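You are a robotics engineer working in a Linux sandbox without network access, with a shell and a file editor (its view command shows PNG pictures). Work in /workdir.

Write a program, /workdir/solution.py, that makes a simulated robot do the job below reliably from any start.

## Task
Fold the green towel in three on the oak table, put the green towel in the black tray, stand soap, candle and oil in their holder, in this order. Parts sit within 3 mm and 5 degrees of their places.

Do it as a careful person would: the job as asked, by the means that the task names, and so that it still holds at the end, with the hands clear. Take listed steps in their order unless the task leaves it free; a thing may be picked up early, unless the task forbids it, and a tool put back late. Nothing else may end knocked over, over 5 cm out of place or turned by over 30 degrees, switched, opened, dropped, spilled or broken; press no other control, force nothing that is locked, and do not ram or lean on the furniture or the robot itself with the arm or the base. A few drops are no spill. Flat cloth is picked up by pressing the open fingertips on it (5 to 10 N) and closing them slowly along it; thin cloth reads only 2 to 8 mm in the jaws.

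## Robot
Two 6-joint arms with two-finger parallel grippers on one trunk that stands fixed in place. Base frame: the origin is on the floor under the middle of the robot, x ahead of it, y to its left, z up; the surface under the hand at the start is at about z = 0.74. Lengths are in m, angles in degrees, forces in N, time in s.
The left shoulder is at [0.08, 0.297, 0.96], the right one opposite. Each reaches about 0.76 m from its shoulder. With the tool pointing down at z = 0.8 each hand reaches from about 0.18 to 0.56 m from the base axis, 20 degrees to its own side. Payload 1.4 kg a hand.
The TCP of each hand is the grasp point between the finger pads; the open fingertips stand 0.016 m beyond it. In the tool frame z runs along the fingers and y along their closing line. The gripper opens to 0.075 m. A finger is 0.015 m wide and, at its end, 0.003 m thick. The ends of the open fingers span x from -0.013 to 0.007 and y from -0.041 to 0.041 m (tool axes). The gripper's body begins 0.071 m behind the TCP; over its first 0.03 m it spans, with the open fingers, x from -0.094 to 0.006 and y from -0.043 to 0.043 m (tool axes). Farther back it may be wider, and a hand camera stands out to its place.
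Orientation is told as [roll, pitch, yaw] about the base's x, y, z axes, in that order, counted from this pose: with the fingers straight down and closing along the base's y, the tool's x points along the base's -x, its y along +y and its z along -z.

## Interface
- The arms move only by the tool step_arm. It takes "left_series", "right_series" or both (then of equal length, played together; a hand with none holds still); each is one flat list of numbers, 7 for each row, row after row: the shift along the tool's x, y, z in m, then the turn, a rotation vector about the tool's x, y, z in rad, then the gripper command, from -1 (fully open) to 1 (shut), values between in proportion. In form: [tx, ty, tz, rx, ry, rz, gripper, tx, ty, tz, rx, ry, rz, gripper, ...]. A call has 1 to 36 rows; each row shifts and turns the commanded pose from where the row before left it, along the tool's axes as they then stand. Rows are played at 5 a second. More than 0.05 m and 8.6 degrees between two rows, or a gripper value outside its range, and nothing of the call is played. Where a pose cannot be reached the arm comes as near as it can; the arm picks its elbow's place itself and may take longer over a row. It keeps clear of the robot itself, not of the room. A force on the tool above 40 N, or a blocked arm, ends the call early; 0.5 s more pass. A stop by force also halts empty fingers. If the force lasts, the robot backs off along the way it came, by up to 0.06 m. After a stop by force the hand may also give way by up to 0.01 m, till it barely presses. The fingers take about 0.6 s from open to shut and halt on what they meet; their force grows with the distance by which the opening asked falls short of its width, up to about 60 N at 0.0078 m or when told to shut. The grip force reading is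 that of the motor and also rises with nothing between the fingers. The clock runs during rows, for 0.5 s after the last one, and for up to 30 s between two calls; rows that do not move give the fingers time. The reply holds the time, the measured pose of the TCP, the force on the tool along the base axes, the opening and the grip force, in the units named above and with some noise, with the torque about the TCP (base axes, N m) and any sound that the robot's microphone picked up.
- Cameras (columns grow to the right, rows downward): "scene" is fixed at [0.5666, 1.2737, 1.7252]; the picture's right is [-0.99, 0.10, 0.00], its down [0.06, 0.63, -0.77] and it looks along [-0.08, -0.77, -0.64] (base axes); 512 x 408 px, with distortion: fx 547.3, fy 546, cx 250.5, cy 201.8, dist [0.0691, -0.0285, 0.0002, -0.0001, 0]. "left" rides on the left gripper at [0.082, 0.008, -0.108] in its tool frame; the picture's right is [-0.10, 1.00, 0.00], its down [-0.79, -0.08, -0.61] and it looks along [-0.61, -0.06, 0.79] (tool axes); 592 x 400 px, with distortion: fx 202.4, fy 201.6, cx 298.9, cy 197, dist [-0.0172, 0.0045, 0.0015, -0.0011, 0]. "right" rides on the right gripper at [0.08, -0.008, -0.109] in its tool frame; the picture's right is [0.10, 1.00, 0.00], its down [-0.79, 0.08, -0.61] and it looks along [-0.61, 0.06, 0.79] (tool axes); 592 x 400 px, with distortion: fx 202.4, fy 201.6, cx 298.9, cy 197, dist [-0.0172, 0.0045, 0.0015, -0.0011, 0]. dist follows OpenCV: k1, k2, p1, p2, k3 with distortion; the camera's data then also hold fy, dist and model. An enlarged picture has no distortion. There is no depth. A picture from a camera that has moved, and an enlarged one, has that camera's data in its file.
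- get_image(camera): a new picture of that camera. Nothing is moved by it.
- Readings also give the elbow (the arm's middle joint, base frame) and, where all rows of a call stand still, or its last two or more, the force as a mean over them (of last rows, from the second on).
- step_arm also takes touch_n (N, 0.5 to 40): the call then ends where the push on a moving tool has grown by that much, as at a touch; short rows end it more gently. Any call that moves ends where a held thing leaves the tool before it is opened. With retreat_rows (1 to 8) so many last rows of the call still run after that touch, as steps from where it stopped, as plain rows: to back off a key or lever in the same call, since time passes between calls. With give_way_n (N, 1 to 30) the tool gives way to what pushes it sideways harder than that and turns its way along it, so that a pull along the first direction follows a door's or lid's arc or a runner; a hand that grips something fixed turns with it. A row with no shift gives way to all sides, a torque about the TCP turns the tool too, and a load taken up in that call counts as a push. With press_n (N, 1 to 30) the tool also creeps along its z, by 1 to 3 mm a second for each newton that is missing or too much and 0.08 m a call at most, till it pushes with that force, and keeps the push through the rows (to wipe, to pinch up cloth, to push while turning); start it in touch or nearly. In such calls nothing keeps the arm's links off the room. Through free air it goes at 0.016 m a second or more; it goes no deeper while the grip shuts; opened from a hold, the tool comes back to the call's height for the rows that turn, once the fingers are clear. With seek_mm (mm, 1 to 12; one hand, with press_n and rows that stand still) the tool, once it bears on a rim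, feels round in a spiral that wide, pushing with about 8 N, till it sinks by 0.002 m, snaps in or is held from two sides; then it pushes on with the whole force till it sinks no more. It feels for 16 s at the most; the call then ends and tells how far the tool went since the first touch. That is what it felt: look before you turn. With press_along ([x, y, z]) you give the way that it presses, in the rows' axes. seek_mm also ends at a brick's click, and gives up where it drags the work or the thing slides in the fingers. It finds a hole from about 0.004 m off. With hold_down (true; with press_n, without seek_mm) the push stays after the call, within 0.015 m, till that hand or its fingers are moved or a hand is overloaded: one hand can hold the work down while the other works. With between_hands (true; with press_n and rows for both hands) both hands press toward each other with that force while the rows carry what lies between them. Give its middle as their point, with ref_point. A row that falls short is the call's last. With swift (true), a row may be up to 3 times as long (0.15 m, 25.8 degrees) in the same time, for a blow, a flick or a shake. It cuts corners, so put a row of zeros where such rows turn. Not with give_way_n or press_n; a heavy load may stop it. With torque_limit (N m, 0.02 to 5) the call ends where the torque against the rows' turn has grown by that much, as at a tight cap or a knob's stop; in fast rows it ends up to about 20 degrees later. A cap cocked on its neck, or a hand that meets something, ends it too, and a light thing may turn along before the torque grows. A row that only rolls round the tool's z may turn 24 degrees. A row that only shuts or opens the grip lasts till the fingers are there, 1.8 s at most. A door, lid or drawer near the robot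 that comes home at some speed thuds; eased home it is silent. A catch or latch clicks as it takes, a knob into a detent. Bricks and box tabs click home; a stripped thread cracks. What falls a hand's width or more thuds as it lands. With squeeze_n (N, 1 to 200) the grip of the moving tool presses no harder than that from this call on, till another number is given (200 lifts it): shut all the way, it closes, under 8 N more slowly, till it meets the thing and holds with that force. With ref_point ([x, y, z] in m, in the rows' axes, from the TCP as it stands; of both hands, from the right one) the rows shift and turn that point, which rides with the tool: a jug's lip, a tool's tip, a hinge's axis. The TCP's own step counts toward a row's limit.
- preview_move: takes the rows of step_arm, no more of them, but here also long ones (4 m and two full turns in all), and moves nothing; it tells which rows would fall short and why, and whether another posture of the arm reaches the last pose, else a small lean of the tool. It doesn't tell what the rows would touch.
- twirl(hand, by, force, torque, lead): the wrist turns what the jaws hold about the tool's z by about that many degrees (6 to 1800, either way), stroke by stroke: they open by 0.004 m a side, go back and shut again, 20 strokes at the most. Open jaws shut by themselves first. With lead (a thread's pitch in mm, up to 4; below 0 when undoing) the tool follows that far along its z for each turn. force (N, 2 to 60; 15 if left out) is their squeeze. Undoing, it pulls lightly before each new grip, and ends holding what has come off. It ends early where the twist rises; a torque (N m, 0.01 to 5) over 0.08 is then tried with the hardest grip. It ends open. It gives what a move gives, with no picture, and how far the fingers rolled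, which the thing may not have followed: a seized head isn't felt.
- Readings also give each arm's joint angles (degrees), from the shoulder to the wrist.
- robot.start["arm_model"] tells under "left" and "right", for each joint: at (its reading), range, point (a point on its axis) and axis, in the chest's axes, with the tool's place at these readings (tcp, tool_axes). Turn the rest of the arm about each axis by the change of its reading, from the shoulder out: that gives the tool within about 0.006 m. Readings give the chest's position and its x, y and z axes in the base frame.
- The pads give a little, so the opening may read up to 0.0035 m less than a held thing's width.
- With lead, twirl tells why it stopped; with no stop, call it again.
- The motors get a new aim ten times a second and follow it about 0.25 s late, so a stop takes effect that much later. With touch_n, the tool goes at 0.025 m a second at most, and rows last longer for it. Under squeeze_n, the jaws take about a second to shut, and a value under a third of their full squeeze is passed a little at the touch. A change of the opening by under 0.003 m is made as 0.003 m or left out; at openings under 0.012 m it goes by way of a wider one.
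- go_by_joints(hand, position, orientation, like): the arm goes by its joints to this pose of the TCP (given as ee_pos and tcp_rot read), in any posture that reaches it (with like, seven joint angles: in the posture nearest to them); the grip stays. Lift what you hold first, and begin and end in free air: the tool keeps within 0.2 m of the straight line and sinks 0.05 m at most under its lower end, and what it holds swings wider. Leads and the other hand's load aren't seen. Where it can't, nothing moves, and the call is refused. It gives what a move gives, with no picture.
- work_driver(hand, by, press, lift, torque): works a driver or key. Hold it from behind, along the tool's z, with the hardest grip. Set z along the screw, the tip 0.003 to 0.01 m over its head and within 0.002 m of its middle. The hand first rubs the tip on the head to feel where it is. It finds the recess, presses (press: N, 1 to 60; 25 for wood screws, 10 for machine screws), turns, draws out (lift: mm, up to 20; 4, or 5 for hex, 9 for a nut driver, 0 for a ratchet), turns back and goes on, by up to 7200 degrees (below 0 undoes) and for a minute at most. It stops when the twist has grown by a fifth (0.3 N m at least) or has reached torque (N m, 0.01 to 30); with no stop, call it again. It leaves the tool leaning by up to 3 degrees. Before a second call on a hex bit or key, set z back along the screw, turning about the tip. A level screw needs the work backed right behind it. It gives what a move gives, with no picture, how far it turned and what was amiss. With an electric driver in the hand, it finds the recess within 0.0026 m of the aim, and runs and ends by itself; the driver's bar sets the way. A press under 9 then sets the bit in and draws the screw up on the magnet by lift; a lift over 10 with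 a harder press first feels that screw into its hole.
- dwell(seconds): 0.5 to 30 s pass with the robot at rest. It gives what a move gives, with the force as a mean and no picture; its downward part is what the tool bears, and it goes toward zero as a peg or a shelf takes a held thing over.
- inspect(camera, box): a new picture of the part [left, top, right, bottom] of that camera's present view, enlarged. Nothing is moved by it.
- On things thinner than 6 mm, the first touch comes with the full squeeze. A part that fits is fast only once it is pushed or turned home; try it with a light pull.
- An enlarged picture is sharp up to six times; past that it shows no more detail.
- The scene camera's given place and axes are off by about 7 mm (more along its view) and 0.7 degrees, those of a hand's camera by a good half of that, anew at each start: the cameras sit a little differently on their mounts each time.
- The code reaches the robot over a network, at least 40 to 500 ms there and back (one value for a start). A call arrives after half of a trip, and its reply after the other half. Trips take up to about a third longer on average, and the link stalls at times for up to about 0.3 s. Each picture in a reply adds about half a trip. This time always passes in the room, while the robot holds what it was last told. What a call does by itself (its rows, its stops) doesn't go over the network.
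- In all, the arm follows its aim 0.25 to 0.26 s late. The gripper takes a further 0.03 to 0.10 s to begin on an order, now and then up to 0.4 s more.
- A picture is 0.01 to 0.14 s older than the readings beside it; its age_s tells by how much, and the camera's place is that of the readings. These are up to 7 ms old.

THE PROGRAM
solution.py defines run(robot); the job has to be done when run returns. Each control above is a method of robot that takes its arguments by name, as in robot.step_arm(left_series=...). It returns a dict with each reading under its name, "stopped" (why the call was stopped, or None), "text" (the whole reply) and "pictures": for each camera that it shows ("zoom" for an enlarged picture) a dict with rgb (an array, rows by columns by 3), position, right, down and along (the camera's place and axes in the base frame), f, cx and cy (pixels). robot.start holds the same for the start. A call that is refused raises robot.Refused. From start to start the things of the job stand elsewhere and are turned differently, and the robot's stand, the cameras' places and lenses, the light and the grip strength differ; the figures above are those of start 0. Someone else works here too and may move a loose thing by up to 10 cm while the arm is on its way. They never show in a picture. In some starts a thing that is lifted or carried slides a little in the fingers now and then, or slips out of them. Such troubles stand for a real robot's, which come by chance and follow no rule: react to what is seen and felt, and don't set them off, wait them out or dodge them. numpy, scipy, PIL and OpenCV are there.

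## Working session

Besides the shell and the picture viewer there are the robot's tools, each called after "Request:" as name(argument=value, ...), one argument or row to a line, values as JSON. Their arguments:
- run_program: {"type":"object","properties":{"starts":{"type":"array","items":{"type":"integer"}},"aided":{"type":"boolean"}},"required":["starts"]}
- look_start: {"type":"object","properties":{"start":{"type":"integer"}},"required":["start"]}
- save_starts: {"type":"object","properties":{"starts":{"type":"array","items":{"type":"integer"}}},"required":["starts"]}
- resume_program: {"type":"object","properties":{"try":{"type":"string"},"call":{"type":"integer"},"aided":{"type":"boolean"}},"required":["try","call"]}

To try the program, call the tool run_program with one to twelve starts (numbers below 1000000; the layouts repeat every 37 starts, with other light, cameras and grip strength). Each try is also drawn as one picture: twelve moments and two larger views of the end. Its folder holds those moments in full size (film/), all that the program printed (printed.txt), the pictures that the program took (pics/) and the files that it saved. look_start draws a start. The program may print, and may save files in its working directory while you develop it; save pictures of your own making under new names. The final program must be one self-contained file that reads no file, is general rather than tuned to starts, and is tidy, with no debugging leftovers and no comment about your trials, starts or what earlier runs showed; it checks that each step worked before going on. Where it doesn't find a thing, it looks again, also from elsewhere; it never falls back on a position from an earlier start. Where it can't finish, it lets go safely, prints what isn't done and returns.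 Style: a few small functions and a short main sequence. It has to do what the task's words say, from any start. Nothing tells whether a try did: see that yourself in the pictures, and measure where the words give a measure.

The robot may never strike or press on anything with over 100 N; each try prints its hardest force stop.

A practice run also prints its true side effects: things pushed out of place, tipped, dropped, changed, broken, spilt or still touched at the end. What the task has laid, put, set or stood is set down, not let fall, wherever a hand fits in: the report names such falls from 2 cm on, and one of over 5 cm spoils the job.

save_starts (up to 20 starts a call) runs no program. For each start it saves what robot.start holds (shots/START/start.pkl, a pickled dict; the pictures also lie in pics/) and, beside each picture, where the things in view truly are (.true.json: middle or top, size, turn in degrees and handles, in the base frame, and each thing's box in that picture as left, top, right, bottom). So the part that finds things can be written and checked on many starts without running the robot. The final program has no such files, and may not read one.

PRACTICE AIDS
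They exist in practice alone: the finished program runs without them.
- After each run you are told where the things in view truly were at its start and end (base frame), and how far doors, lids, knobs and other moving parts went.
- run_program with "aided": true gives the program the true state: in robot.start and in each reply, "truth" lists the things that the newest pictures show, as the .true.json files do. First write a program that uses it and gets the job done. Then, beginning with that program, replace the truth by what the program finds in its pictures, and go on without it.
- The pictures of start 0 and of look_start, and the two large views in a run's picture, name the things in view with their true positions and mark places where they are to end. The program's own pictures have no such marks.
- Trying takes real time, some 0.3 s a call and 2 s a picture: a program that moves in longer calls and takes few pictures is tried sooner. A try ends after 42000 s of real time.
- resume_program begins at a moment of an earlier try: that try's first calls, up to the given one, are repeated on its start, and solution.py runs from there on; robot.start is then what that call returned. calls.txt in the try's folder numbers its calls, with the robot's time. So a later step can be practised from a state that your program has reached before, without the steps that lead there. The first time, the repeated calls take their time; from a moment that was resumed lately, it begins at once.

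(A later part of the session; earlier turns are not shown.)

View /workdir/tmp/a.png

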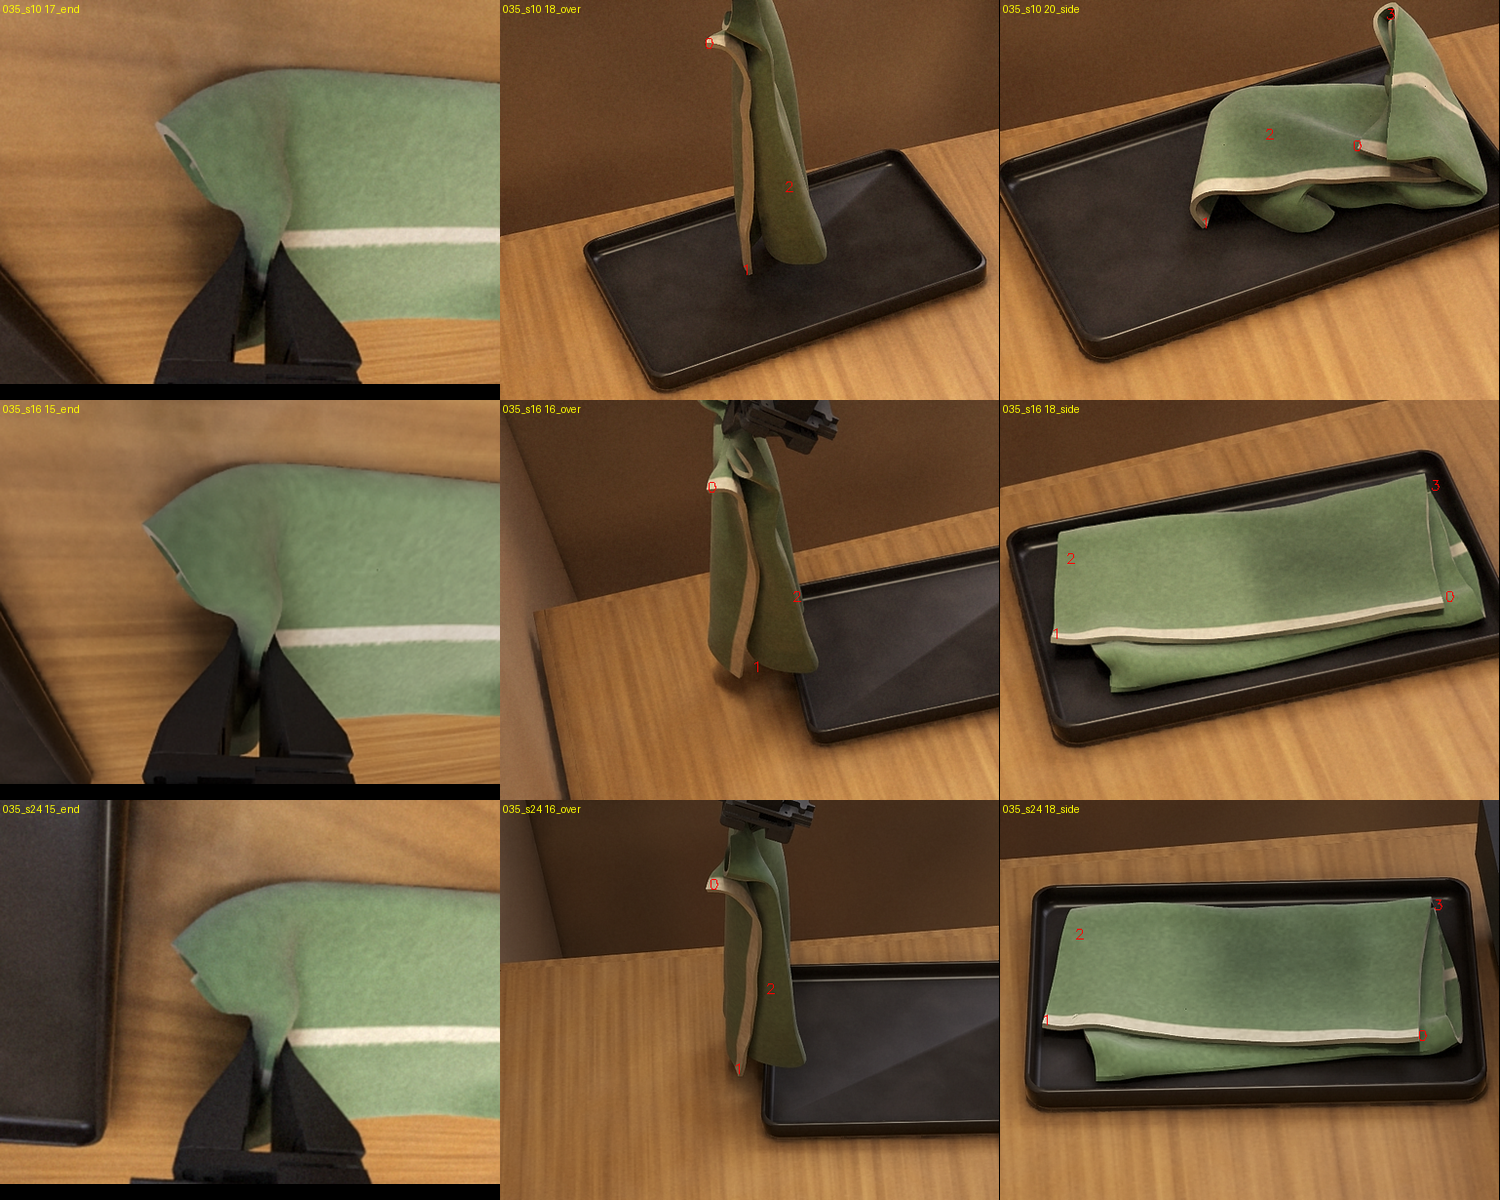

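```bash
cd /workdir; wc -l dev/p*.py dev/dbg.py; cat dev/p5_towel.py
```

```text
   275 dev/p0_core.py
   278 dev/p1_arm.py
   183 dev/p2_things.py
   128 dev/p3_calib.py
   120 dev/p4_cell.py
   347 dev/p5_towel.py
    37 dev/p6_lane.py
   226 dev/p7_fold.py
   240 dev/p8_items.py
    45 dev/p9_main.py
   172 dev/dbg.py
  2051 total


# ---------------------------------------------------------------- seeing cloth

WIDTH, PANEL = 0.296, 0.165
GRAIN = 0.002
Tip = namedtuple("Tip", "point inward bluntness bulk")


def disc(radius):
    line = np.arange(-int(radius), int(radius) + 1)
    return (np.hypot(*np.meshgrid(line, line)) <= radius).astype(np.uint8)


def edge_frame(left, right):
    """The upright pose midway between two points whose y points to the left one."""
    return upright((left + right) / 2, azimuth(left - right) - np.pi / 2)


def hidden_by_arms(cell, view):
    image = view.hidden.astype(np.uint8)
    for arm in cell.arms:
        balls = arm.balls(arm.T)[:10 if arm is view.source else None]
        for ball in balls[apply(inverse(view.T), balls[:, :3])[:, 2] > 0.1]:
            middle = np.clip(view.pixels(ball[:3]), -1e4, 1e4).astype(int).tolist()
            cv2.circle(image, middle, int(ball[3] * view.scale(ball[:3])), 1, -1)
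    return image


class Plan:
    """The towel seen from above: the part of the table that some view shows covered by it, and none shows bare."""

    def __init__(self, cell, views, middle, half):
        self.views = views #D
        self.grid = plan_grid(pose(at(middle, TABLE + 0.004)), half, GRAIN)
        green, cream, self.wood, black = np.zeros((4, *self.grid.shape[:2]), bool)
        for view in views:
            pixels = view.pixels(self.grid)
            shown = view.shows(pixels, 1)
            items = [view.cover(cell.things[name].points, 0.004 * view.scale(cell.things[name].middle)) for name in ITEMS]
            clear = shown & (sample(hidden_by_arms(cell, view) | np.any(items, 0), pixels) < 0.5)
            for seen, colour, where in ((green, "towel", shown), (cream, "hem", clear), (self.wood, "bare", clear), (black, "black", clear)):
                seen |= where & (sample(view.mask(colour) & ((colour == "towel") | ~view.mask("towel")), pixels) > 0.5)
        bare = self.wood | black & (outside(cell.tray.T, TRAY_SIZE, self.grid) < 0.01)
        self.unseen = ~(green | cream | bare)
        green &= outside(cell.table.T, TABLE_SIZE, self.grid) < 0.005
        cream &= (outside(cell.holder.T, HOLDER_SIZE, self.grid) > 0.005) & (cv2.dilate(green.astype(np.uint8), disc(11)) > 0)
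        cloth = cv2.morphologyEx(((green | cream) & ~bare).astype(np.uint8), cv2.MORPH_CLOSE, disc(2))
        loops = cv2.findContours(cv2.morphologyEx(cloth, cv2.MORPH_OPEN, disc(1)), cv2.RETR_EXTERNAL, cv2.CHAIN_APPROX_NONE)[0]
        self.loop = max(loops, key=cv2.contourArea)[:, 0] if loops else np.zeros((1, 2), np.int32)
        self.mask = cv2.fillPoly(0 * cloth, [self.loop], 1) > 0
        self.area = self.mask.sum() * GRAIN ** 2
        self.outline = self.grid[tuple(self.loop.T[::-1])]

    def cell_of(self, point):
        return (np.asarray(point) - self.grid[0, 0])[..., :2] / GRAIN

    def along_outline(self, image, kernel):
        return cv2.filter2D(image.astype(np.float32), -1, kernel)[tuple(self.loop.T[::-1])]

    @cached_property
    def tips(self):
        """The points of the outline that stick out, the sharpest first."""
        small, large = (disc(radius / GRAIN) / disc(radius / GRAIN).sum() for radius in (0.03, 0.08))
        offsets = np.meshgrid(*[np.arange(len(small)) - len(small) // 2] * 2)
        share, dx, dy = (self.along_outline(self.mask | self.unseen, small * weight) for weight in (1, *offsets))
        bulk, tips = self.along_outline(self.mask, large), []
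        for i in np.argsort(share):
            if share[i] < 0.42 and all(norm(self.outline[i] - tip.point) > 0.04 for tip in tips):
                tips.append(Tip(self.outline[i], unit([dx[i], dy[i], 0]), float(share[i]), float(bulk[i])))
        return tips

    def corner_near(self, point, inward, within):
        """The tip that best fits a place and a direction into the cloth; None if there is none."""
        tips = [tip for tip in self.tips if norm((tip.point - point)[:2]) < within and tip.inward @ unit(inward) > 0.4]
        return min(tips, key=lambda tip: norm((tip.point - point)[:2]) / within + 4 * tip.bluntness, default=None)

    def edge_near(self, place):
        """The pose (x into the cloth) and length of the longest straight piece of outline about where a pose is."""
        knots = cv2.approxPolyDP(self.loop, 1.5, True)[:, 0]
        knots = [int(np.argmin(np.abs(self.loop - knot).sum(1))) for knot in knots]
        choices = [(0.0, place, 0.0)]
        for i, j in permutations(knots, 2):
            piece = np.roll(self.outline, -i, 0)[:(j - i) % len(self.outline) + 1][::-1]
            length, half = norm(piece[0] - piece[-1]), len(piece) // 2
            if 0.05 < length < WIDTH + 0.03:
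                frame = edge_frame(piece[:half].mean(0), piece[half:].mean(0))
                bend = np.ptp(piece @ frame[:3, 0])
                if frame[:3, 0] @ place[:3, 0] > 0.85 and bend < 0.025:
                    choices.append((length - 2 * bend - max(norm((frame - place)[:2, 3]) - 0.06, 0), frame, length))
        return max(choices, key=lambda entry: entry[0])[1:]

    def chord(self, point, way):
        """The ends of the stretch of cloth along a line through a point, first the one that lies along way."""
        line = point + np.outer(np.arange(0.25, -0.25, -GRAIN), way)
        labels = ndimage.label(sample(self.mask, self.cell_of(line)) > 0.5)[0]
        own = labels[len(line) // 2]
        return line[labels == own][[0, -1]] if own else np.array([point, point])

    @cached_property
    def box(self):
        """Pose and size of the smallest rectangle round the towel, its long side along x."""
        middle, size, angle = cv2.minAreaRect(self.outline[:, :2].astype(np.float32))
        return upright(at(middle, TABLE), rad(angle + 90 * (size[0] < size[1]))), np.array([max(size), min(size)])


def plan_round(cell, middle, hand_views, half=0.3):
    return Plan(cell, [cell.scene.zoom(cell.scene.look(), at(middle, TABLE) + ring(half, 0))] + hand_views, middle, half)


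def find_towel(cell):
    """Search the table for the towel, and look at it from two sides."""
    park(*cell.arms)
    for view, _ in chain([(cell.scene.look(),) * 2], hand_views(cell)):
        plan = Plan(cell, [view], cell.table.T[:3, 3], 0.7)
        if plan.area > 0.005:
            middle = plan.box[0][:3, 3]
            park(*cell.arms)
            return plan_round(cell, middle, [look_down(cell.right if middle[1] < 0.2 else cell.left, middle)])
    raise Failed("the towel is not to be seen")


def stand_by(cell, arms, distance=0.06):
    """Take hands to their sides of the lane, from where they look down on it."""
    yaw, goals = azimuth(cell.lane[:3, 0]), {}
    for arm in arms:
        point = apply(cell.lane, [distance, 0.17 * arm.side, 0.16])
        twist = np.clip(yaw - arm.side * np.pi / 2 - arm.bearing(point), -1.8, 1.8)
        goals[arm] = arm.leaning(point, arm.bearing(point) + twist)
    travel(goals, rest=1)


def look_over(cell, distance):
    """Look at the lane from both sides, so far along it."""
    stand_by(cell, cell.arms, min(max(distance, 0.02), 0.16))
    return plan_round(cell, apply(cell.lane, [distance, 0, 0]), [arm.look() for arm in cell.arms])


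# ---------------------------------------------------------------- handling cloth

def yaw_of(T):
    """How far a tool is turned about its own axis, counted as if it pointed straight down."""
    axis = np.cross(T[:3, 2], -UP)
    return azimuth(-turn(unit(axis) * np.arccos(np.clip(-T[2, 2], -1, 1))) @ T[:3, 0])


def tipped_apart(poses):
    """The poses of both hands, tipped away from each other about their fingertips till the arms are clear."""
    for angle in rad(range(0, 45, 2)):
        tipped = {arm: pose(apply(T, TIP * UP), turn([-arm.side * angle, 0, 0]) @ T[:3, :3]) @ pose(-TIP * UP)
                  for arm, T in poses.items()}
        tipped = {arm: T if arm.slack(T) > 3 else poses[arm] for arm, T in tipped.items()}
        if gap_between(tipped) > ELBOW_ROOM:
            return tipped
    return poses


def stations_along(arm, route, yaw):
    """Poses that lead the fingertips through some points while the hand turns to a yaw and leans as it must."""
    route = [arm.tip] + list(route)
    points = np.vstack([np.linspace(a, b, 7)[1:] for a, b in zip(route, route[1:])])
    start = wrap(yaw_of(arm.T) - arm.bearing(arm.tip))
    end = start if yaw is None else wrap(yaw - arm.bearing(points[-1]))
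    twists = np.clip(np.interp(np.arange(len(points)), [-1, min(11, len(points) - 1)], [start, end]), -1.85, 1.85)
    poses = [arm.leaning(point, arm.bearing(point) + twist) for point, twist in zip(points, twists)]
    if any(T is None for T in poses):
        raise Failed(f"the {arm.name} hand cannot reach along its way")
    return poses


def carry(routes, yaws=None, step=0.035, rest=0):
    """Lead the fingertips of one hand, or of both in step, through lists of points."""
    paths = {arm: stations_along(arm, route, (yaws or {}).get(arm)) for arm, route in routes.items()}
    if len(paths) == 2:
        pairs = [tipped_apart(dict(zip(paths, poses))) for poses in zip(*paths.values())]
        paths = {arm: [pair[arm] for pair in pairs] for arm in paths}
    move(paths, step=step, rest=rest)


def pinch_pose(cell, arm, point, yaw, leeway, like=None):
    """A pose with both fingertips level on a point, turned about as asked or like another pose; None if there is none."""
    obstacles, choices = cell.obstacles(), []
    for twist, flip, tilt in product(range(-leeway, leeway + 1, 15), (0, np.pi), range(-32, 41, 4)):
        T = pose(point, tool(yaw + flip + rad(twist), rad(tilt))) @ pose([0.003 - np.clip(tilt, -8, 8) / 1200, 0, -TIP])
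        effort = 2 * abs(joints_for(arm.shoulder, T)[0][5]) if like is None else 40 * norm(turn_between(T, like))
        choices.append((abs(tilt) + abs(twist) / 2 + effort, T))
    return next((T for _, T in sorted(choices, key=lambda entry: entry[0]) if arm.allows(T, 6)
                 and arm.allows(shifted(T, 0.04 * UP), 3) and clearance(T, 0.056, obstacles) > 0.008), None)


def holds_cloth(arm):
    return arm.opening == 0 and arm.width > 0.0006


def pinch(poses, opening, force=7):
    """Press the open fingertips on the cloth and close them slowly along it; returns whether cloth comes up."""
    for arm in poses:
        arm.opening = opening
    move({arm: [shifted(T, 0.025 * UP), shifted(T, 0.007 * UP)] for arm, T in poses.items()}, step=0.015, rest=1)
    press(poses, force, [opening] * 5 + list(np.linspace(opening, 0, 10)[1:]) + [0, 0])
    play({arm: [(shifted(arm.read, rise * UP), 0) for rise in (0, 0.008, 0.016, 0.02, 0.02)] for arm in poses})
    return all(arm.width > 0.0017 for arm in poses)


def let_go(*arms):
    set_jaws(arms, 0.055, 7)
    move({arm: [shifted(arm.T, 0.02 * UP), arm.raised(arm.T, CLEAR)] for arm in arms})


def tip_pose(cell, arm, tip, twist, leeway, inset=0.036, like=None):
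    point = tip.point + inset * (1 + 0.27 * abs(twist)) * heading(azimuth(tip.inward) - twist / 5)
    return pinch_pose(cell, arm, point, azimuth(tip.inward) + twist, leeway, like)


def pinch_tip(cell, arm, tip, twist, leeway):
    """Look closely at a tip of the towel, and pinch up a ridge turned by about twist from its middle line; returns by how much."""
    def aim(inset, like):
        T = tip_pose(cell, arm, tip, twist, leeway, inset, like)
        if T is None:
            raise Failed("a corner of the towel is out of reach")
        return T

    T = aim(0.036, None)
    for attempt, (inset, opening) in enumerate(((0.034, 0.046), (0.039, 0.051), (0.045, 0.056))):
        arm.opening, above = opening, arm.raised(T, TABLE + 0.06)
        move({arm: [above] if attempt else way_to(arm, above)}, rest=1)
        plan = Plan(cell, [arm.look()], tip.point, 0.1)
        show_plan(cell, plan, 'close', [tip.point]) #D
        tip = plan.corner_near(tip.point, tip.inward, 0.04) or tip
        T = aim(inset, T)
        caught = pinch({arm: T}, opening)
        log('P', arm.name[0], attempt, round(1000 * arm.width, 1), 't', round(np.degrees(np.arccos(-T[2, 2]))), 'w', round(np.degrees(wrap(yaw_of(T) - azimuth(tip.inward), np.pi))), grips(cell)) #D
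        if caught:
            return yaw_of(T) - azimuth(tip.inward)
        set_jaws([arm], opening)
    raise Failed("the towel cannot be pinched")


def stretch(cell, most):
    """Draw the hands apart till the cloth holds them back, then ease the pull; returns the span between them."""
    def part(by):
        move({arm: [shifted(arm.T, arm.side * by / 2 * way)] for arm in cell.arms}, rest=1)
        return norm(cell.left.tip - cell.right.tip)

    way, span, lag = unit(cell.left.tip - cell.right.tip), norm(cell.left.tip - cell.right.tip), 0
    while lag < 0.028 and span < most:
        before, span = span, part(0.02)
        lag += before + 0.02 - span
    part(-max(lag, 0.001))
    log('S', round(1000 * span), grips(cell)) #D
    if not all(holds_cloth(arm) for arm in cell.arms):
        raise Failed("the towel slipped out of the fingers")
    return span


# ---------------------------------------------------------------- opening the towel

DRAW_OUT = [[0.3, 0, 0.2], [0.43, 0, 0.22]]
FLAPS = [[-0.21, 0, 0.34], [-0.26, 0, 0.27], [-0.16, 0, 0.19], [-0.06, 0, 0.09], [0, 0, 0.035]]


def best_tip(cell, arm, tips, flaw, leeway):
    """The tip with the least flaw among those that a hand can pinch."""
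    for tip in sorted(tips, key=flaw):
        if tip_pose(cell, arm, tip, 0, leeway) is not None:
            return tip
    raise Failed("no corner of the towel is within reach")


def slide(cell, start, goal):
    """Press two fingertips on the towel and push it across the table."""
    arm = min(cell.arms, key=lambda arm: norm(start - arm.shoulder))
    near = min(0.64 - norm((start - arm.shoulder)[:2]), 0) * heading(arm.bearing(start))
    path = [arm.leaning(at(point + near, TABLE + 0.04), arm.bearing(start)) for point in np.linspace(start, goal, 6)]
    if any(T is None for T in path):
        raise Failed("the towel is out of reach")
    park(arm.other)
    arm.opening = 0.05
    travel({arm: path[0]}, rest=1)
    press([arm], 5, [0.05] * 8)
    sunk = (arm.tip[2] - TABLE - 0.04) * UP
    log('SLIDE', arm.name, start[:2], goal[:2], round(arm.tip[2] - TABLE, 3)) #D
    play(rows_along({arm: [shifted(T, sunk) for T in path]}, 0.012, 1), press_n=5)
    move({arm: [arm.raised(arm.T, CLEAR)]})


def fetch_heap(cell):
    """Bring the towel to where both hands reach it well; returns its plan."""
    goal, plan = apply(cell.lane, [0.06, np.clip(0.06 - cell.lane[1, 3], -0.04, 0.09), 0]), find_towel(cell)
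    for _ in range(2):
        middle = at(plan.grid[plan.mask].mean(0), TABLE)
        if norm(middle - goal) < 0.045:
            break
        slide(cell, middle, goal)
        plan = find_towel(cell)
    return plan


def draw_out(cell):
    """Draw the heap out by a tip at its right; returns the far corner that trails behind, and the hand's twist to the cloth."""
    arm, plan = cell.right, fetch_heap(cell)
    tip = best_tip(cell, arm, plan.tips, lambda tip: tip.bulk + 0.2 * tip.bluntness + 0.5 * tip.point[1], 90)
    end = at(plan.outline[np.argmax(np.linalg.norm(plan.outline - tip.point, axis=1))], TABLE)
    show_plan(cell, plan, 'heap', [tip.point]) #D
    twist = pinch_tip(cell, arm, tip, 0, 90)
    away = upright(end, np.clip(azimuth(tip.point - end), -rad(100), -rad(65)))
    carry({arm: [arm.tip + 0.06 * UP, *apply(away, DRAW_OUT)]}, {arm: azimuth(-away[:3, 0]) + twist}, step=0.025)
    plan = plan_round(cell, apply(away, [0.12, 0, 0]), [look_down(cell.left, apply(away, [0.1, 0.04, 0]), 0.25)])
    tip = min(plan.tips, key=lambda tip: tip.point @ away[:3, :2] @ [1, -0.8])
    show_plan(cell, plan, 'trail', [tip.point]); log('END', tip.point[:2].round(2), round(np.degrees(azimuth(tip.inward))), round(tip.bluntness, 2), corner_error(cell, tip.point)) #D
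    return tip, twist


def lay_flap(cell, twists):
    """Stretch the towel between the hands and lay it down trailing toward the robot; returns where its left corner is due."""
    def both(points):
        return {cell.left: points, cell.right: points - span * end[:3, 1] + 0.03 * UP}

    end = upright(apply(cell.lane, [0.25, 0.05, 0]), azimuth(cell.lane[:3, 0]) / 2 + rad(14))
    end = shifted(end, min(0.64 - norm((end[:3, 3] - cell.left.shoulder)[:2]), 0) * heading(cell.left.bearing(end[:3, 3])))
    way, span = apply(end, FLAPS), norm(cell.left.tip - cell.right.tip) - 0.01
    yaws = {arm: azimuth(-arm.side * end[:3, 1]) + twist for arm, twist in zip(cell.arms, twists)}
    carry({arm: [arm.tip + 0.1 * UP, *route] for arm, route in both(way[:1]).items()}, yaws, rest=2)
    span = stretch(cell, 0.52) - 0.02
    corners(cell, 'diag', way[0] + [0.05, -0.2, -0.1], 0.36) #D
    carry(both(way), yaws, step=0.025)
    return end @ pose([-0.24, -0.03, 0])


def flap_tip(cell, arm, place):
    """The corner that lies about where it is due, as a free hand sees it."""
    plan = plan_round(cell, apply(place, [0.1, -0.1, 0]), [look_down(arm, place[:3, 3], 0.22)])
    tip = plan.corner_near(place[:3, 3], place[:3, 0] - 0.6 * place[:3, 1], 0.14)
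    show_plan(cell, plan, 'flaps', [tip.point] if tip else []) #D
    if tip is None:
        raise Failed("no second corner of the towel lies open")
    return tip


def take_short_edge(cell):
    """Open the crumpled towel till the hands hold both ends of a short edge, pinched from the same face."""
    left, right = cell.arms
    tip, twist = draw_out(cell)
    place = lay_flap(cell, (pinch_tip(cell, left, tip, -rad(45), 15) - rad(45), twist))
    d = np.sort(np.linalg.norm(corners(cell) - left.tip, axis=1)); log('FLAP', d[1].round(3)) #D
    let_go(right)
    pinch_tip(cell, right, flap_tip(cell, right, place), rad(45), 30)
```

```bash
cd /workdir; cat dev/p7_fold.py
```

```text
# ---------------------------------------------------------------- folding

PEG_DEPTH, PEG_OPENING, PEG_INSET = 0.033, 0.046, 0.025

# Ways of the fingertips, as pairs of distance along the lane or the tray, and height.
UP_CLOSE, HELD_EDGE_OPEN = [(0.1, 0.32), (0.13, 0.5)], [(0.13, 0.46), (0.18, 0.41), (0.3, 0.3), (0.21, 0.2), (0.07, 0.06), (0.03, 0.03), (0.01, 0.018)]
UP_FAR, FREE_EDGE_OPEN = [(0.08, 0.16), (0.16, 0.33), (0.25, 0.47), (0.3, 0.47)], [(0.22, 0.425), (0.17, 0.39), (0.08, 0.32), (-0.04, 0.2), (-0.04, 0.14), (0.0, 0.09), (-0.03, 0.04)]
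UP_DOUBLED, FIRST_LAYER = [(0.15, 0.12), (0.19, 0.25), (0.21, 0.36)], [(0.21, 0.335), (0.13, 0.297), (0.08, 0.26), (-0.01, 0.19)]
UPPER_LAYERS = [(-0.03, 0.16), (0.02, 0.148), (0.075, 0.127), (0.12, 0.085), (0.143, 0.045), (0.148, 0.024)]
UP_FOLDED = [(0.03, 0.12), (0.1, 0.23), (0.13, 0.31)]
INTO_TRAY = [(0.18, 0.255), (0.11, 0.225), (0.02, 0.155), (-0.072, 0.075), (-0.107, 0.03)]


def lead(holds, base, way, step=0.025, rest=0):
    """Carry what the hands hold along the x axis of a pose; they pitch about the held edge as the reach asks."""
    def pitched(frame, pitch):
        return {arm: frame @ pose(0, turn([0, -pitch, 0])) @ hold for arm, hold in holds.items()}

    def least_pitch(frame):
        return max(rad(range(0, 100, 3)), key=lambda pitch: min(8, *(arm.slack(T) for arm, T in pitched(frame, pitch).items())))

    now = np.mean([arm.T @ inverse(hold) for arm, hold in holds.items()], axis=0)
    frames = [upright(now[:3, 3], azimuth(now[:3, 1]) - np.pi / 2)] + [base @ pose([u, 0, h]) for u, h in way]
    frames = [blend(a, b, share) for a, b in zip(frames, frames[1:])
              for share in np.linspace(0, 1, 2 + int(norm((a - b)[:3, 3]) / 0.02))[1:]]
    stations = [pitched(frame, least_pitch(frame)) for frame in frames]
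    move({arm: [poses[arm] for poses in stations] for arm in holds}, step=step, rest=rest)
    if not all(holds_cloth(arm) for arm in holds):
        raise Failed("the towel slipped out of the fingers")


def peg_poses(cell, points, turned=()):
    """Poses that close both hands across the line between two points, leaning apart till the arms are clear."""
    frame, obstacles = edge_frame(*points), cell.obstacles()
    for more in rad(range(0, 33, 4)):
        poses = {}
        for twist, (arm, point) in product((0, 10, -10, 20, -20, 30, -30, -40), zip(cell.arms, points)):
            inward = azimuth(frame[:3, 0]) - arm.side * rad(90 - twist)
            axes = tool(inward + np.pi * (arm in turned), min(side_lean(arm, frame) + more, rad(36)), inward)
            T = pose(point, axes) @ pose([-0.004, 0, -TIP])
            if arm not in poses and arm.reaches(T, 4 + 4 * (arm in turned)) and clearance(T, 0.056, obstacles) > 0.005:
                poses[arm] = T
        if len(poses) == 2 and gap_between(poses) > ELBOW_ROOM + 0.005:
            return poses
    raise Failed("the towel's edge is out of reach")


def holds_of(poses):
    """The poses of both hands in the frame of the line between their fingertips."""
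    bar = edge_frame(*(apply(poses[arm], TIP * UP) for arm in sorted(poses, key=lambda arm: -arm.side)))
    return {arm: inverse(bar) @ T for arm, T in poses.items()}


def widened(holds, by):
    return {arm: shifted(hold, [0, arm.side * by / 2, 0]) for arm, hold in holds.items()}


def peg(cell, points):
    """Pinch up a ridge between two points with both hands; returns their holds, or None if one comes up empty."""
    poses = peg_poses(cell, points)
    for arm in cell.arms:
        arm.opening = PEG_OPENING
    move({arm: [arm.raised(poses[arm], CLEAR), shifted(poses[arm], 0.04 * UP)] for arm in cell.arms})
    caught = pinch(poses, PEG_OPENING)
    log('PEG', [round(1000 * a.width, 1) for a in cell.arms], round(norm(points[0] - points[1]), 3), 'tilt', [round(np.degrees(np.arccos(-T[2, 2]))) for T in poses.values()], grips(cell)) #D
    if caught:
        return widened(holds_of(poses), 0.006)
    let_go(*cell.arms)
    return None


def lay_down(cell, holds, up, down):
    """Hang the towel from the held edge, lay it down along the lane, and let go."""
    lead(holds, cell.lane, up, 0.035, rest=4)
    corners(cell, 'hang', apply(cell.lane, [up[-1][0], 0, 0.24]), 0.4); log('HANG', in_lane(cell)) #D
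    lead(holds, cell.lane, down)
    let_go(*cell.arms)


def stretched(cell, holds):
    """Lift the held edge and draw it tight; returns the holds that fit its length."""
    lead(holds, cell.lane, [(0.05, 0.12)], rest=1)
    return widened(holds, stretch(cell, WIDTH - 0.03) - 0.008 - norm(apply(holds[cell.left] - holds[cell.right], TIP * UP)))


def line_up(cell):
    """Bring two held corners side by side over the lane, drawn apart; returns the hands' holds."""
    def ends(distance, height):
        return apply(cell.lane, [[distance, span / 2, height], [distance, -span / 2, height]])

    turned = [arm for arm in cell.arms if heading(yaw_of(arm.T)) @ (arm.other.tip - arm.tip) < 0]
    span = max(stretch(cell, 0.2), 0.16)
    carry({arm: [arm.tip + 0.07 * UP, end] for arm, end in zip(cell.arms, ends(0.1, 0.16))},
          {arm: azimuth(cell.lane[:3, 0]) + arm.side * rad(90 if arm in turned else -90) for arm in cell.arms}, step=0.03)
    span = stretch(cell, WIDTH - 0.03) - 0.008
    return holds_of(peg_poses(cell, ends(*HELD_EDGE_OPEN[-1]), turned))


def peg_near_edge(cell, inset):
    """Pinch the edge that lies nearest; returns the hands' holds, or None, and whether they are at its very ends."""
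    plan = look_over(cell, 0.02)
    edge, length = plan.edge_near(cell.lane)
    ends = plan.chord(apply(edge, [0.04, 0, 0]), edge[:3, 1])
    width = norm(ends[0] - ends[1])
    whole = width > WIDTH - 0.018
    points = ends - np.outer([1, -1], edge[:3, 1]) * (PEG_INSET if whole else min(inset, (width - 0.125) / 2))
    points = [plan.chord(point, edge[:3, 0])[1] + PEG_DEPTH * edge[:3, 0] for point in points]
    show_plan(cell, plan, 'open', points); log('NEAR', round(length, 3), round(width, 3), in_lane(cell)) #D
    if length < 0.1 or not 0.155 < width < WIDTH + 0.04:
        raise Failed("no short edge of the towel lies open")
    return peg(cell, points), whole


def spread_out(cell):
    """Open the towel, and lay it so that its far third lies flat."""
    take_short_edge(cell)
    lay_down(cell, line_up(cell), UP_CLOSE, HELD_EDGE_OPEN)
    for inset in (0.05, 0.025, 0.06, 0.025, 0.05):
        save_state(cell, 'open') #D
        holds, whole = peg_near_edge(cell, inset)
        if holds and whole:
            return lay_down(cell, holds, UP_FAR, FREE_EDGE_OPEN)
        if holds:
            lay_down(cell, stretched(cell, holds), UP_CLOSE, HELD_EDGE_OPEN)
    raise Failed("the towel does not lie down straight")


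def peg_third(cell):
    """Pinch the towel at both sides, a third of its length from the far edge; returns the hands' holds."""
    for _ in range(3):
        plan = look_over(cell, 0.2)
        edge, length = plan.edge_near(cell.lane @ upright([0.28, 0, 0], np.pi))
        outer, inner = (plan.chord(apply(edge, [depth, 0, 0]), -edge[:3, 1]) for depth in (0.06, PANEL - 0.002))
        show_plan(cell, plan, 'far', inner); log('FAR', round(length, 3), apply(inverse(edge), np.r_[outer, inner])[:, 1], in_lane(cell)) #D
        if length < 0.2 or abs(norm(inner[0] - inner[1]) - WIDTH) > 0.02 or np.abs((outer - inner) @ edge[:3, 1]).max() > 0.02:
            raise Failed("the far end of the towel does not lie flat")
        holds = peg(cell, inner + np.outer([1, -1], edge[:3, 1]) * PEG_INSET)
        if holds:
            return holds
    raise Failed("the towel cannot be pinched")


def lay_first_layer(cell, holds):
    """Hang the towel up doubled, and lay the lower half of its long part down; returns the lane that fits that."""
    place = cell.lane @ upright([PANEL, 0, 0], np.pi)
    for _ in range(3):
        lead(holds, cell.lane, UP_DOUBLED, 0.035, rest=4)
        corners(cell, 'hang2', apply(cell.lane, [0.2, 0, 0.2]), 0.3); log('HANG', in_lane(cell)) #D
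        lead(holds, cell.lane, FIRST_LAYER, rest=1)
        plan = plan_round(cell, place[:3, 3], [arm.look() for arm in cell.arms])
        edge, length = plan.edge_near(place)
        show_plan(cell, plan, 'first', [edge[:3, 3]]); log('FIRST', round(length, 3), (inverse(cell.lane) @ edge)[:2, 3], in_lane(cell)) #D
        if abs(length - WIDTH) < 0.03 and norm(turn_between(edge, place)) < 0.2 and norm((edge - place)[:3, 3]) < 0.06:
            return upright(at(apply(edge, [PANEL, 0, 0]), TABLE), azimuth(-edge[:3, 0]))
    raise Failed("the towel's end does not lie down flat")


def is_folded(plan):
    size = plan.box[1]
    return abs(size[0] - WIDTH) < 0.04 and abs(size[1] - PANEL - 0.005) < 0.035 and plan.area > 0.82 * size.prod()


def fold_towel(cell):
    """Fold the towel in three, with one end inside and the other below; returns its pose."""
    spread_out(cell)
    save_state(cell, 'far') #D
    holds = peg_third(cell)
    lane = lay_first_layer(cell, holds)
    lead(holds, lane, UPPER_LAYERS, 0.02)
    set_jaws(cell.arms, 0.05, 6)
    stroke = {arm: lane @ pose([PANEL + 0.033, 0, 0.024], turn([0, -0.25, 0])) @ hold for arm, hold in holds.items()}
    move({arm: [T, shifted(T, 0.05 * UP)] for arm, T in stroke.items()}, step=0.02)
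    plan = look_over(cell, PANEL / 2)
    show_plan(cell, plan, 'pack'); log('PACK', plan.box[1], round(plan.area / plan.box[1].prod(), 2), pack_truth(cell)) #D
    if not is_folded(plan):
        raise Failed("the towel does not lie folded in three")
    return plan.box[0]


def lift_folded(cell, T, inset=0.022, opening=0.07, lean=7, force=9):
    """Gather all layers at the right end of the folded towel, with one finger on the table beside it, and lift it."""
    arm = cell.right
    end = upright(T[:3, 3], azimuth(T[:3, 0] * np.sign(T[1, 0]))) @ pose([inset - WIDTH / 2, 0, 0.01])
    park(cell.left)
    grip = pinch_pose(cell, arm, end[:3, 3], azimuth(end[:3, 1]), 0)
    if grip is None:
        raise Failed("the folded towel is out of reach")
    grip = end @ pose(0, turn([0, -rad(lean), 0])) @ inverse(end) @ grip
    arm.opening = opening
    travel({arm: arm.raised(grip, TABLE + 0.05)})
    if not pinch({arm: grip}, opening, force):
        raise Failed("the folded towel cannot be pinched")
    log('END', round(1000 * arm.width, 1)); handshot(arm, 'end') #D
    carry({arm: [apply(end, [u, 0, h]) for u, h in UP_FOLDED]}, {arm: yaw_of(grip)}, step=0.02)
    return yaw_of(grip) - azimuth(end[:3, 0])


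def lay_in_tray(cell, twist):
    """Let the hanging towel trail in over the tray's far rim, and set it down along the tray with its open side up."""
    arm, tray = cell.right, cell.tray.T @ upright(0, np.pi * (cell.tray.T[0, 0] < 0))
    yaws = {arm: azimuth(-tray[:3, 0]) + twist}
    far = max(u for u in np.arange(-0.1, 0.181, 0.01) if u < 0 or arm.leaning(apply(tray, [u, 0, 0.25]), yaws[arm]) is not None)
    carry({arm: [at((arm.tip + tray[:3, 3]) / 2, arm.tip[2]), apply(tray, [far, 0, 0.3])]}, yaws, step=0.025, rest=4)
    corners(cell, 'over', arm.tip - 0.13 * UP, 0.3) #D
    carry({arm: [apply(tray, [min(u, far - 0.04 * i), 0, h]) for i, (u, h) in enumerate(INTO_TRAY)]}, yaws, step=0.02)
    let_go(arm)


def lies_in_tray(cell):
    """Whether the towel is seen folded, with the tray all round it."""
    plan = plan_round(cell, cell.tray.middle, [look_down(cell.right, cell.tray.middle)])
    show_plan(cell, plan, 'tray'); corners(cell, 'side', cell.tray.middle, 0.25); log('TRAY', plan.box[1], round(plan.area / plan.box[1].prod(), 2), round(outside(cell.tray.T, TRAY_SIZE, plan.outline).max(), 3), pack_truth(cell), in_tray(cell)) #D
    return is_folded(plan) and outside(cell.tray.T, TRAY_SIZE, plan.outline).max() < 0.01


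def put_down(cell):
    """Lower what still hangs from the hands onto the table, and open both."""
    holders = [arm for arm in cell.arms if holds_cloth(arm) and arm.tip[2] > TABLE + 0.07]
    try:
        if holders:
            shift = at(apply(cell.lane, [0.1, 0, 0]) - np.mean([arm.tip for arm in holders], axis=0), 0)
            carry({arm: [arm.tip + shift, at(arm.tip + shift, TABLE + 0.06)] for arm in holders})
    finally:
        set_jaws(cell.arms, WIDEST)
```

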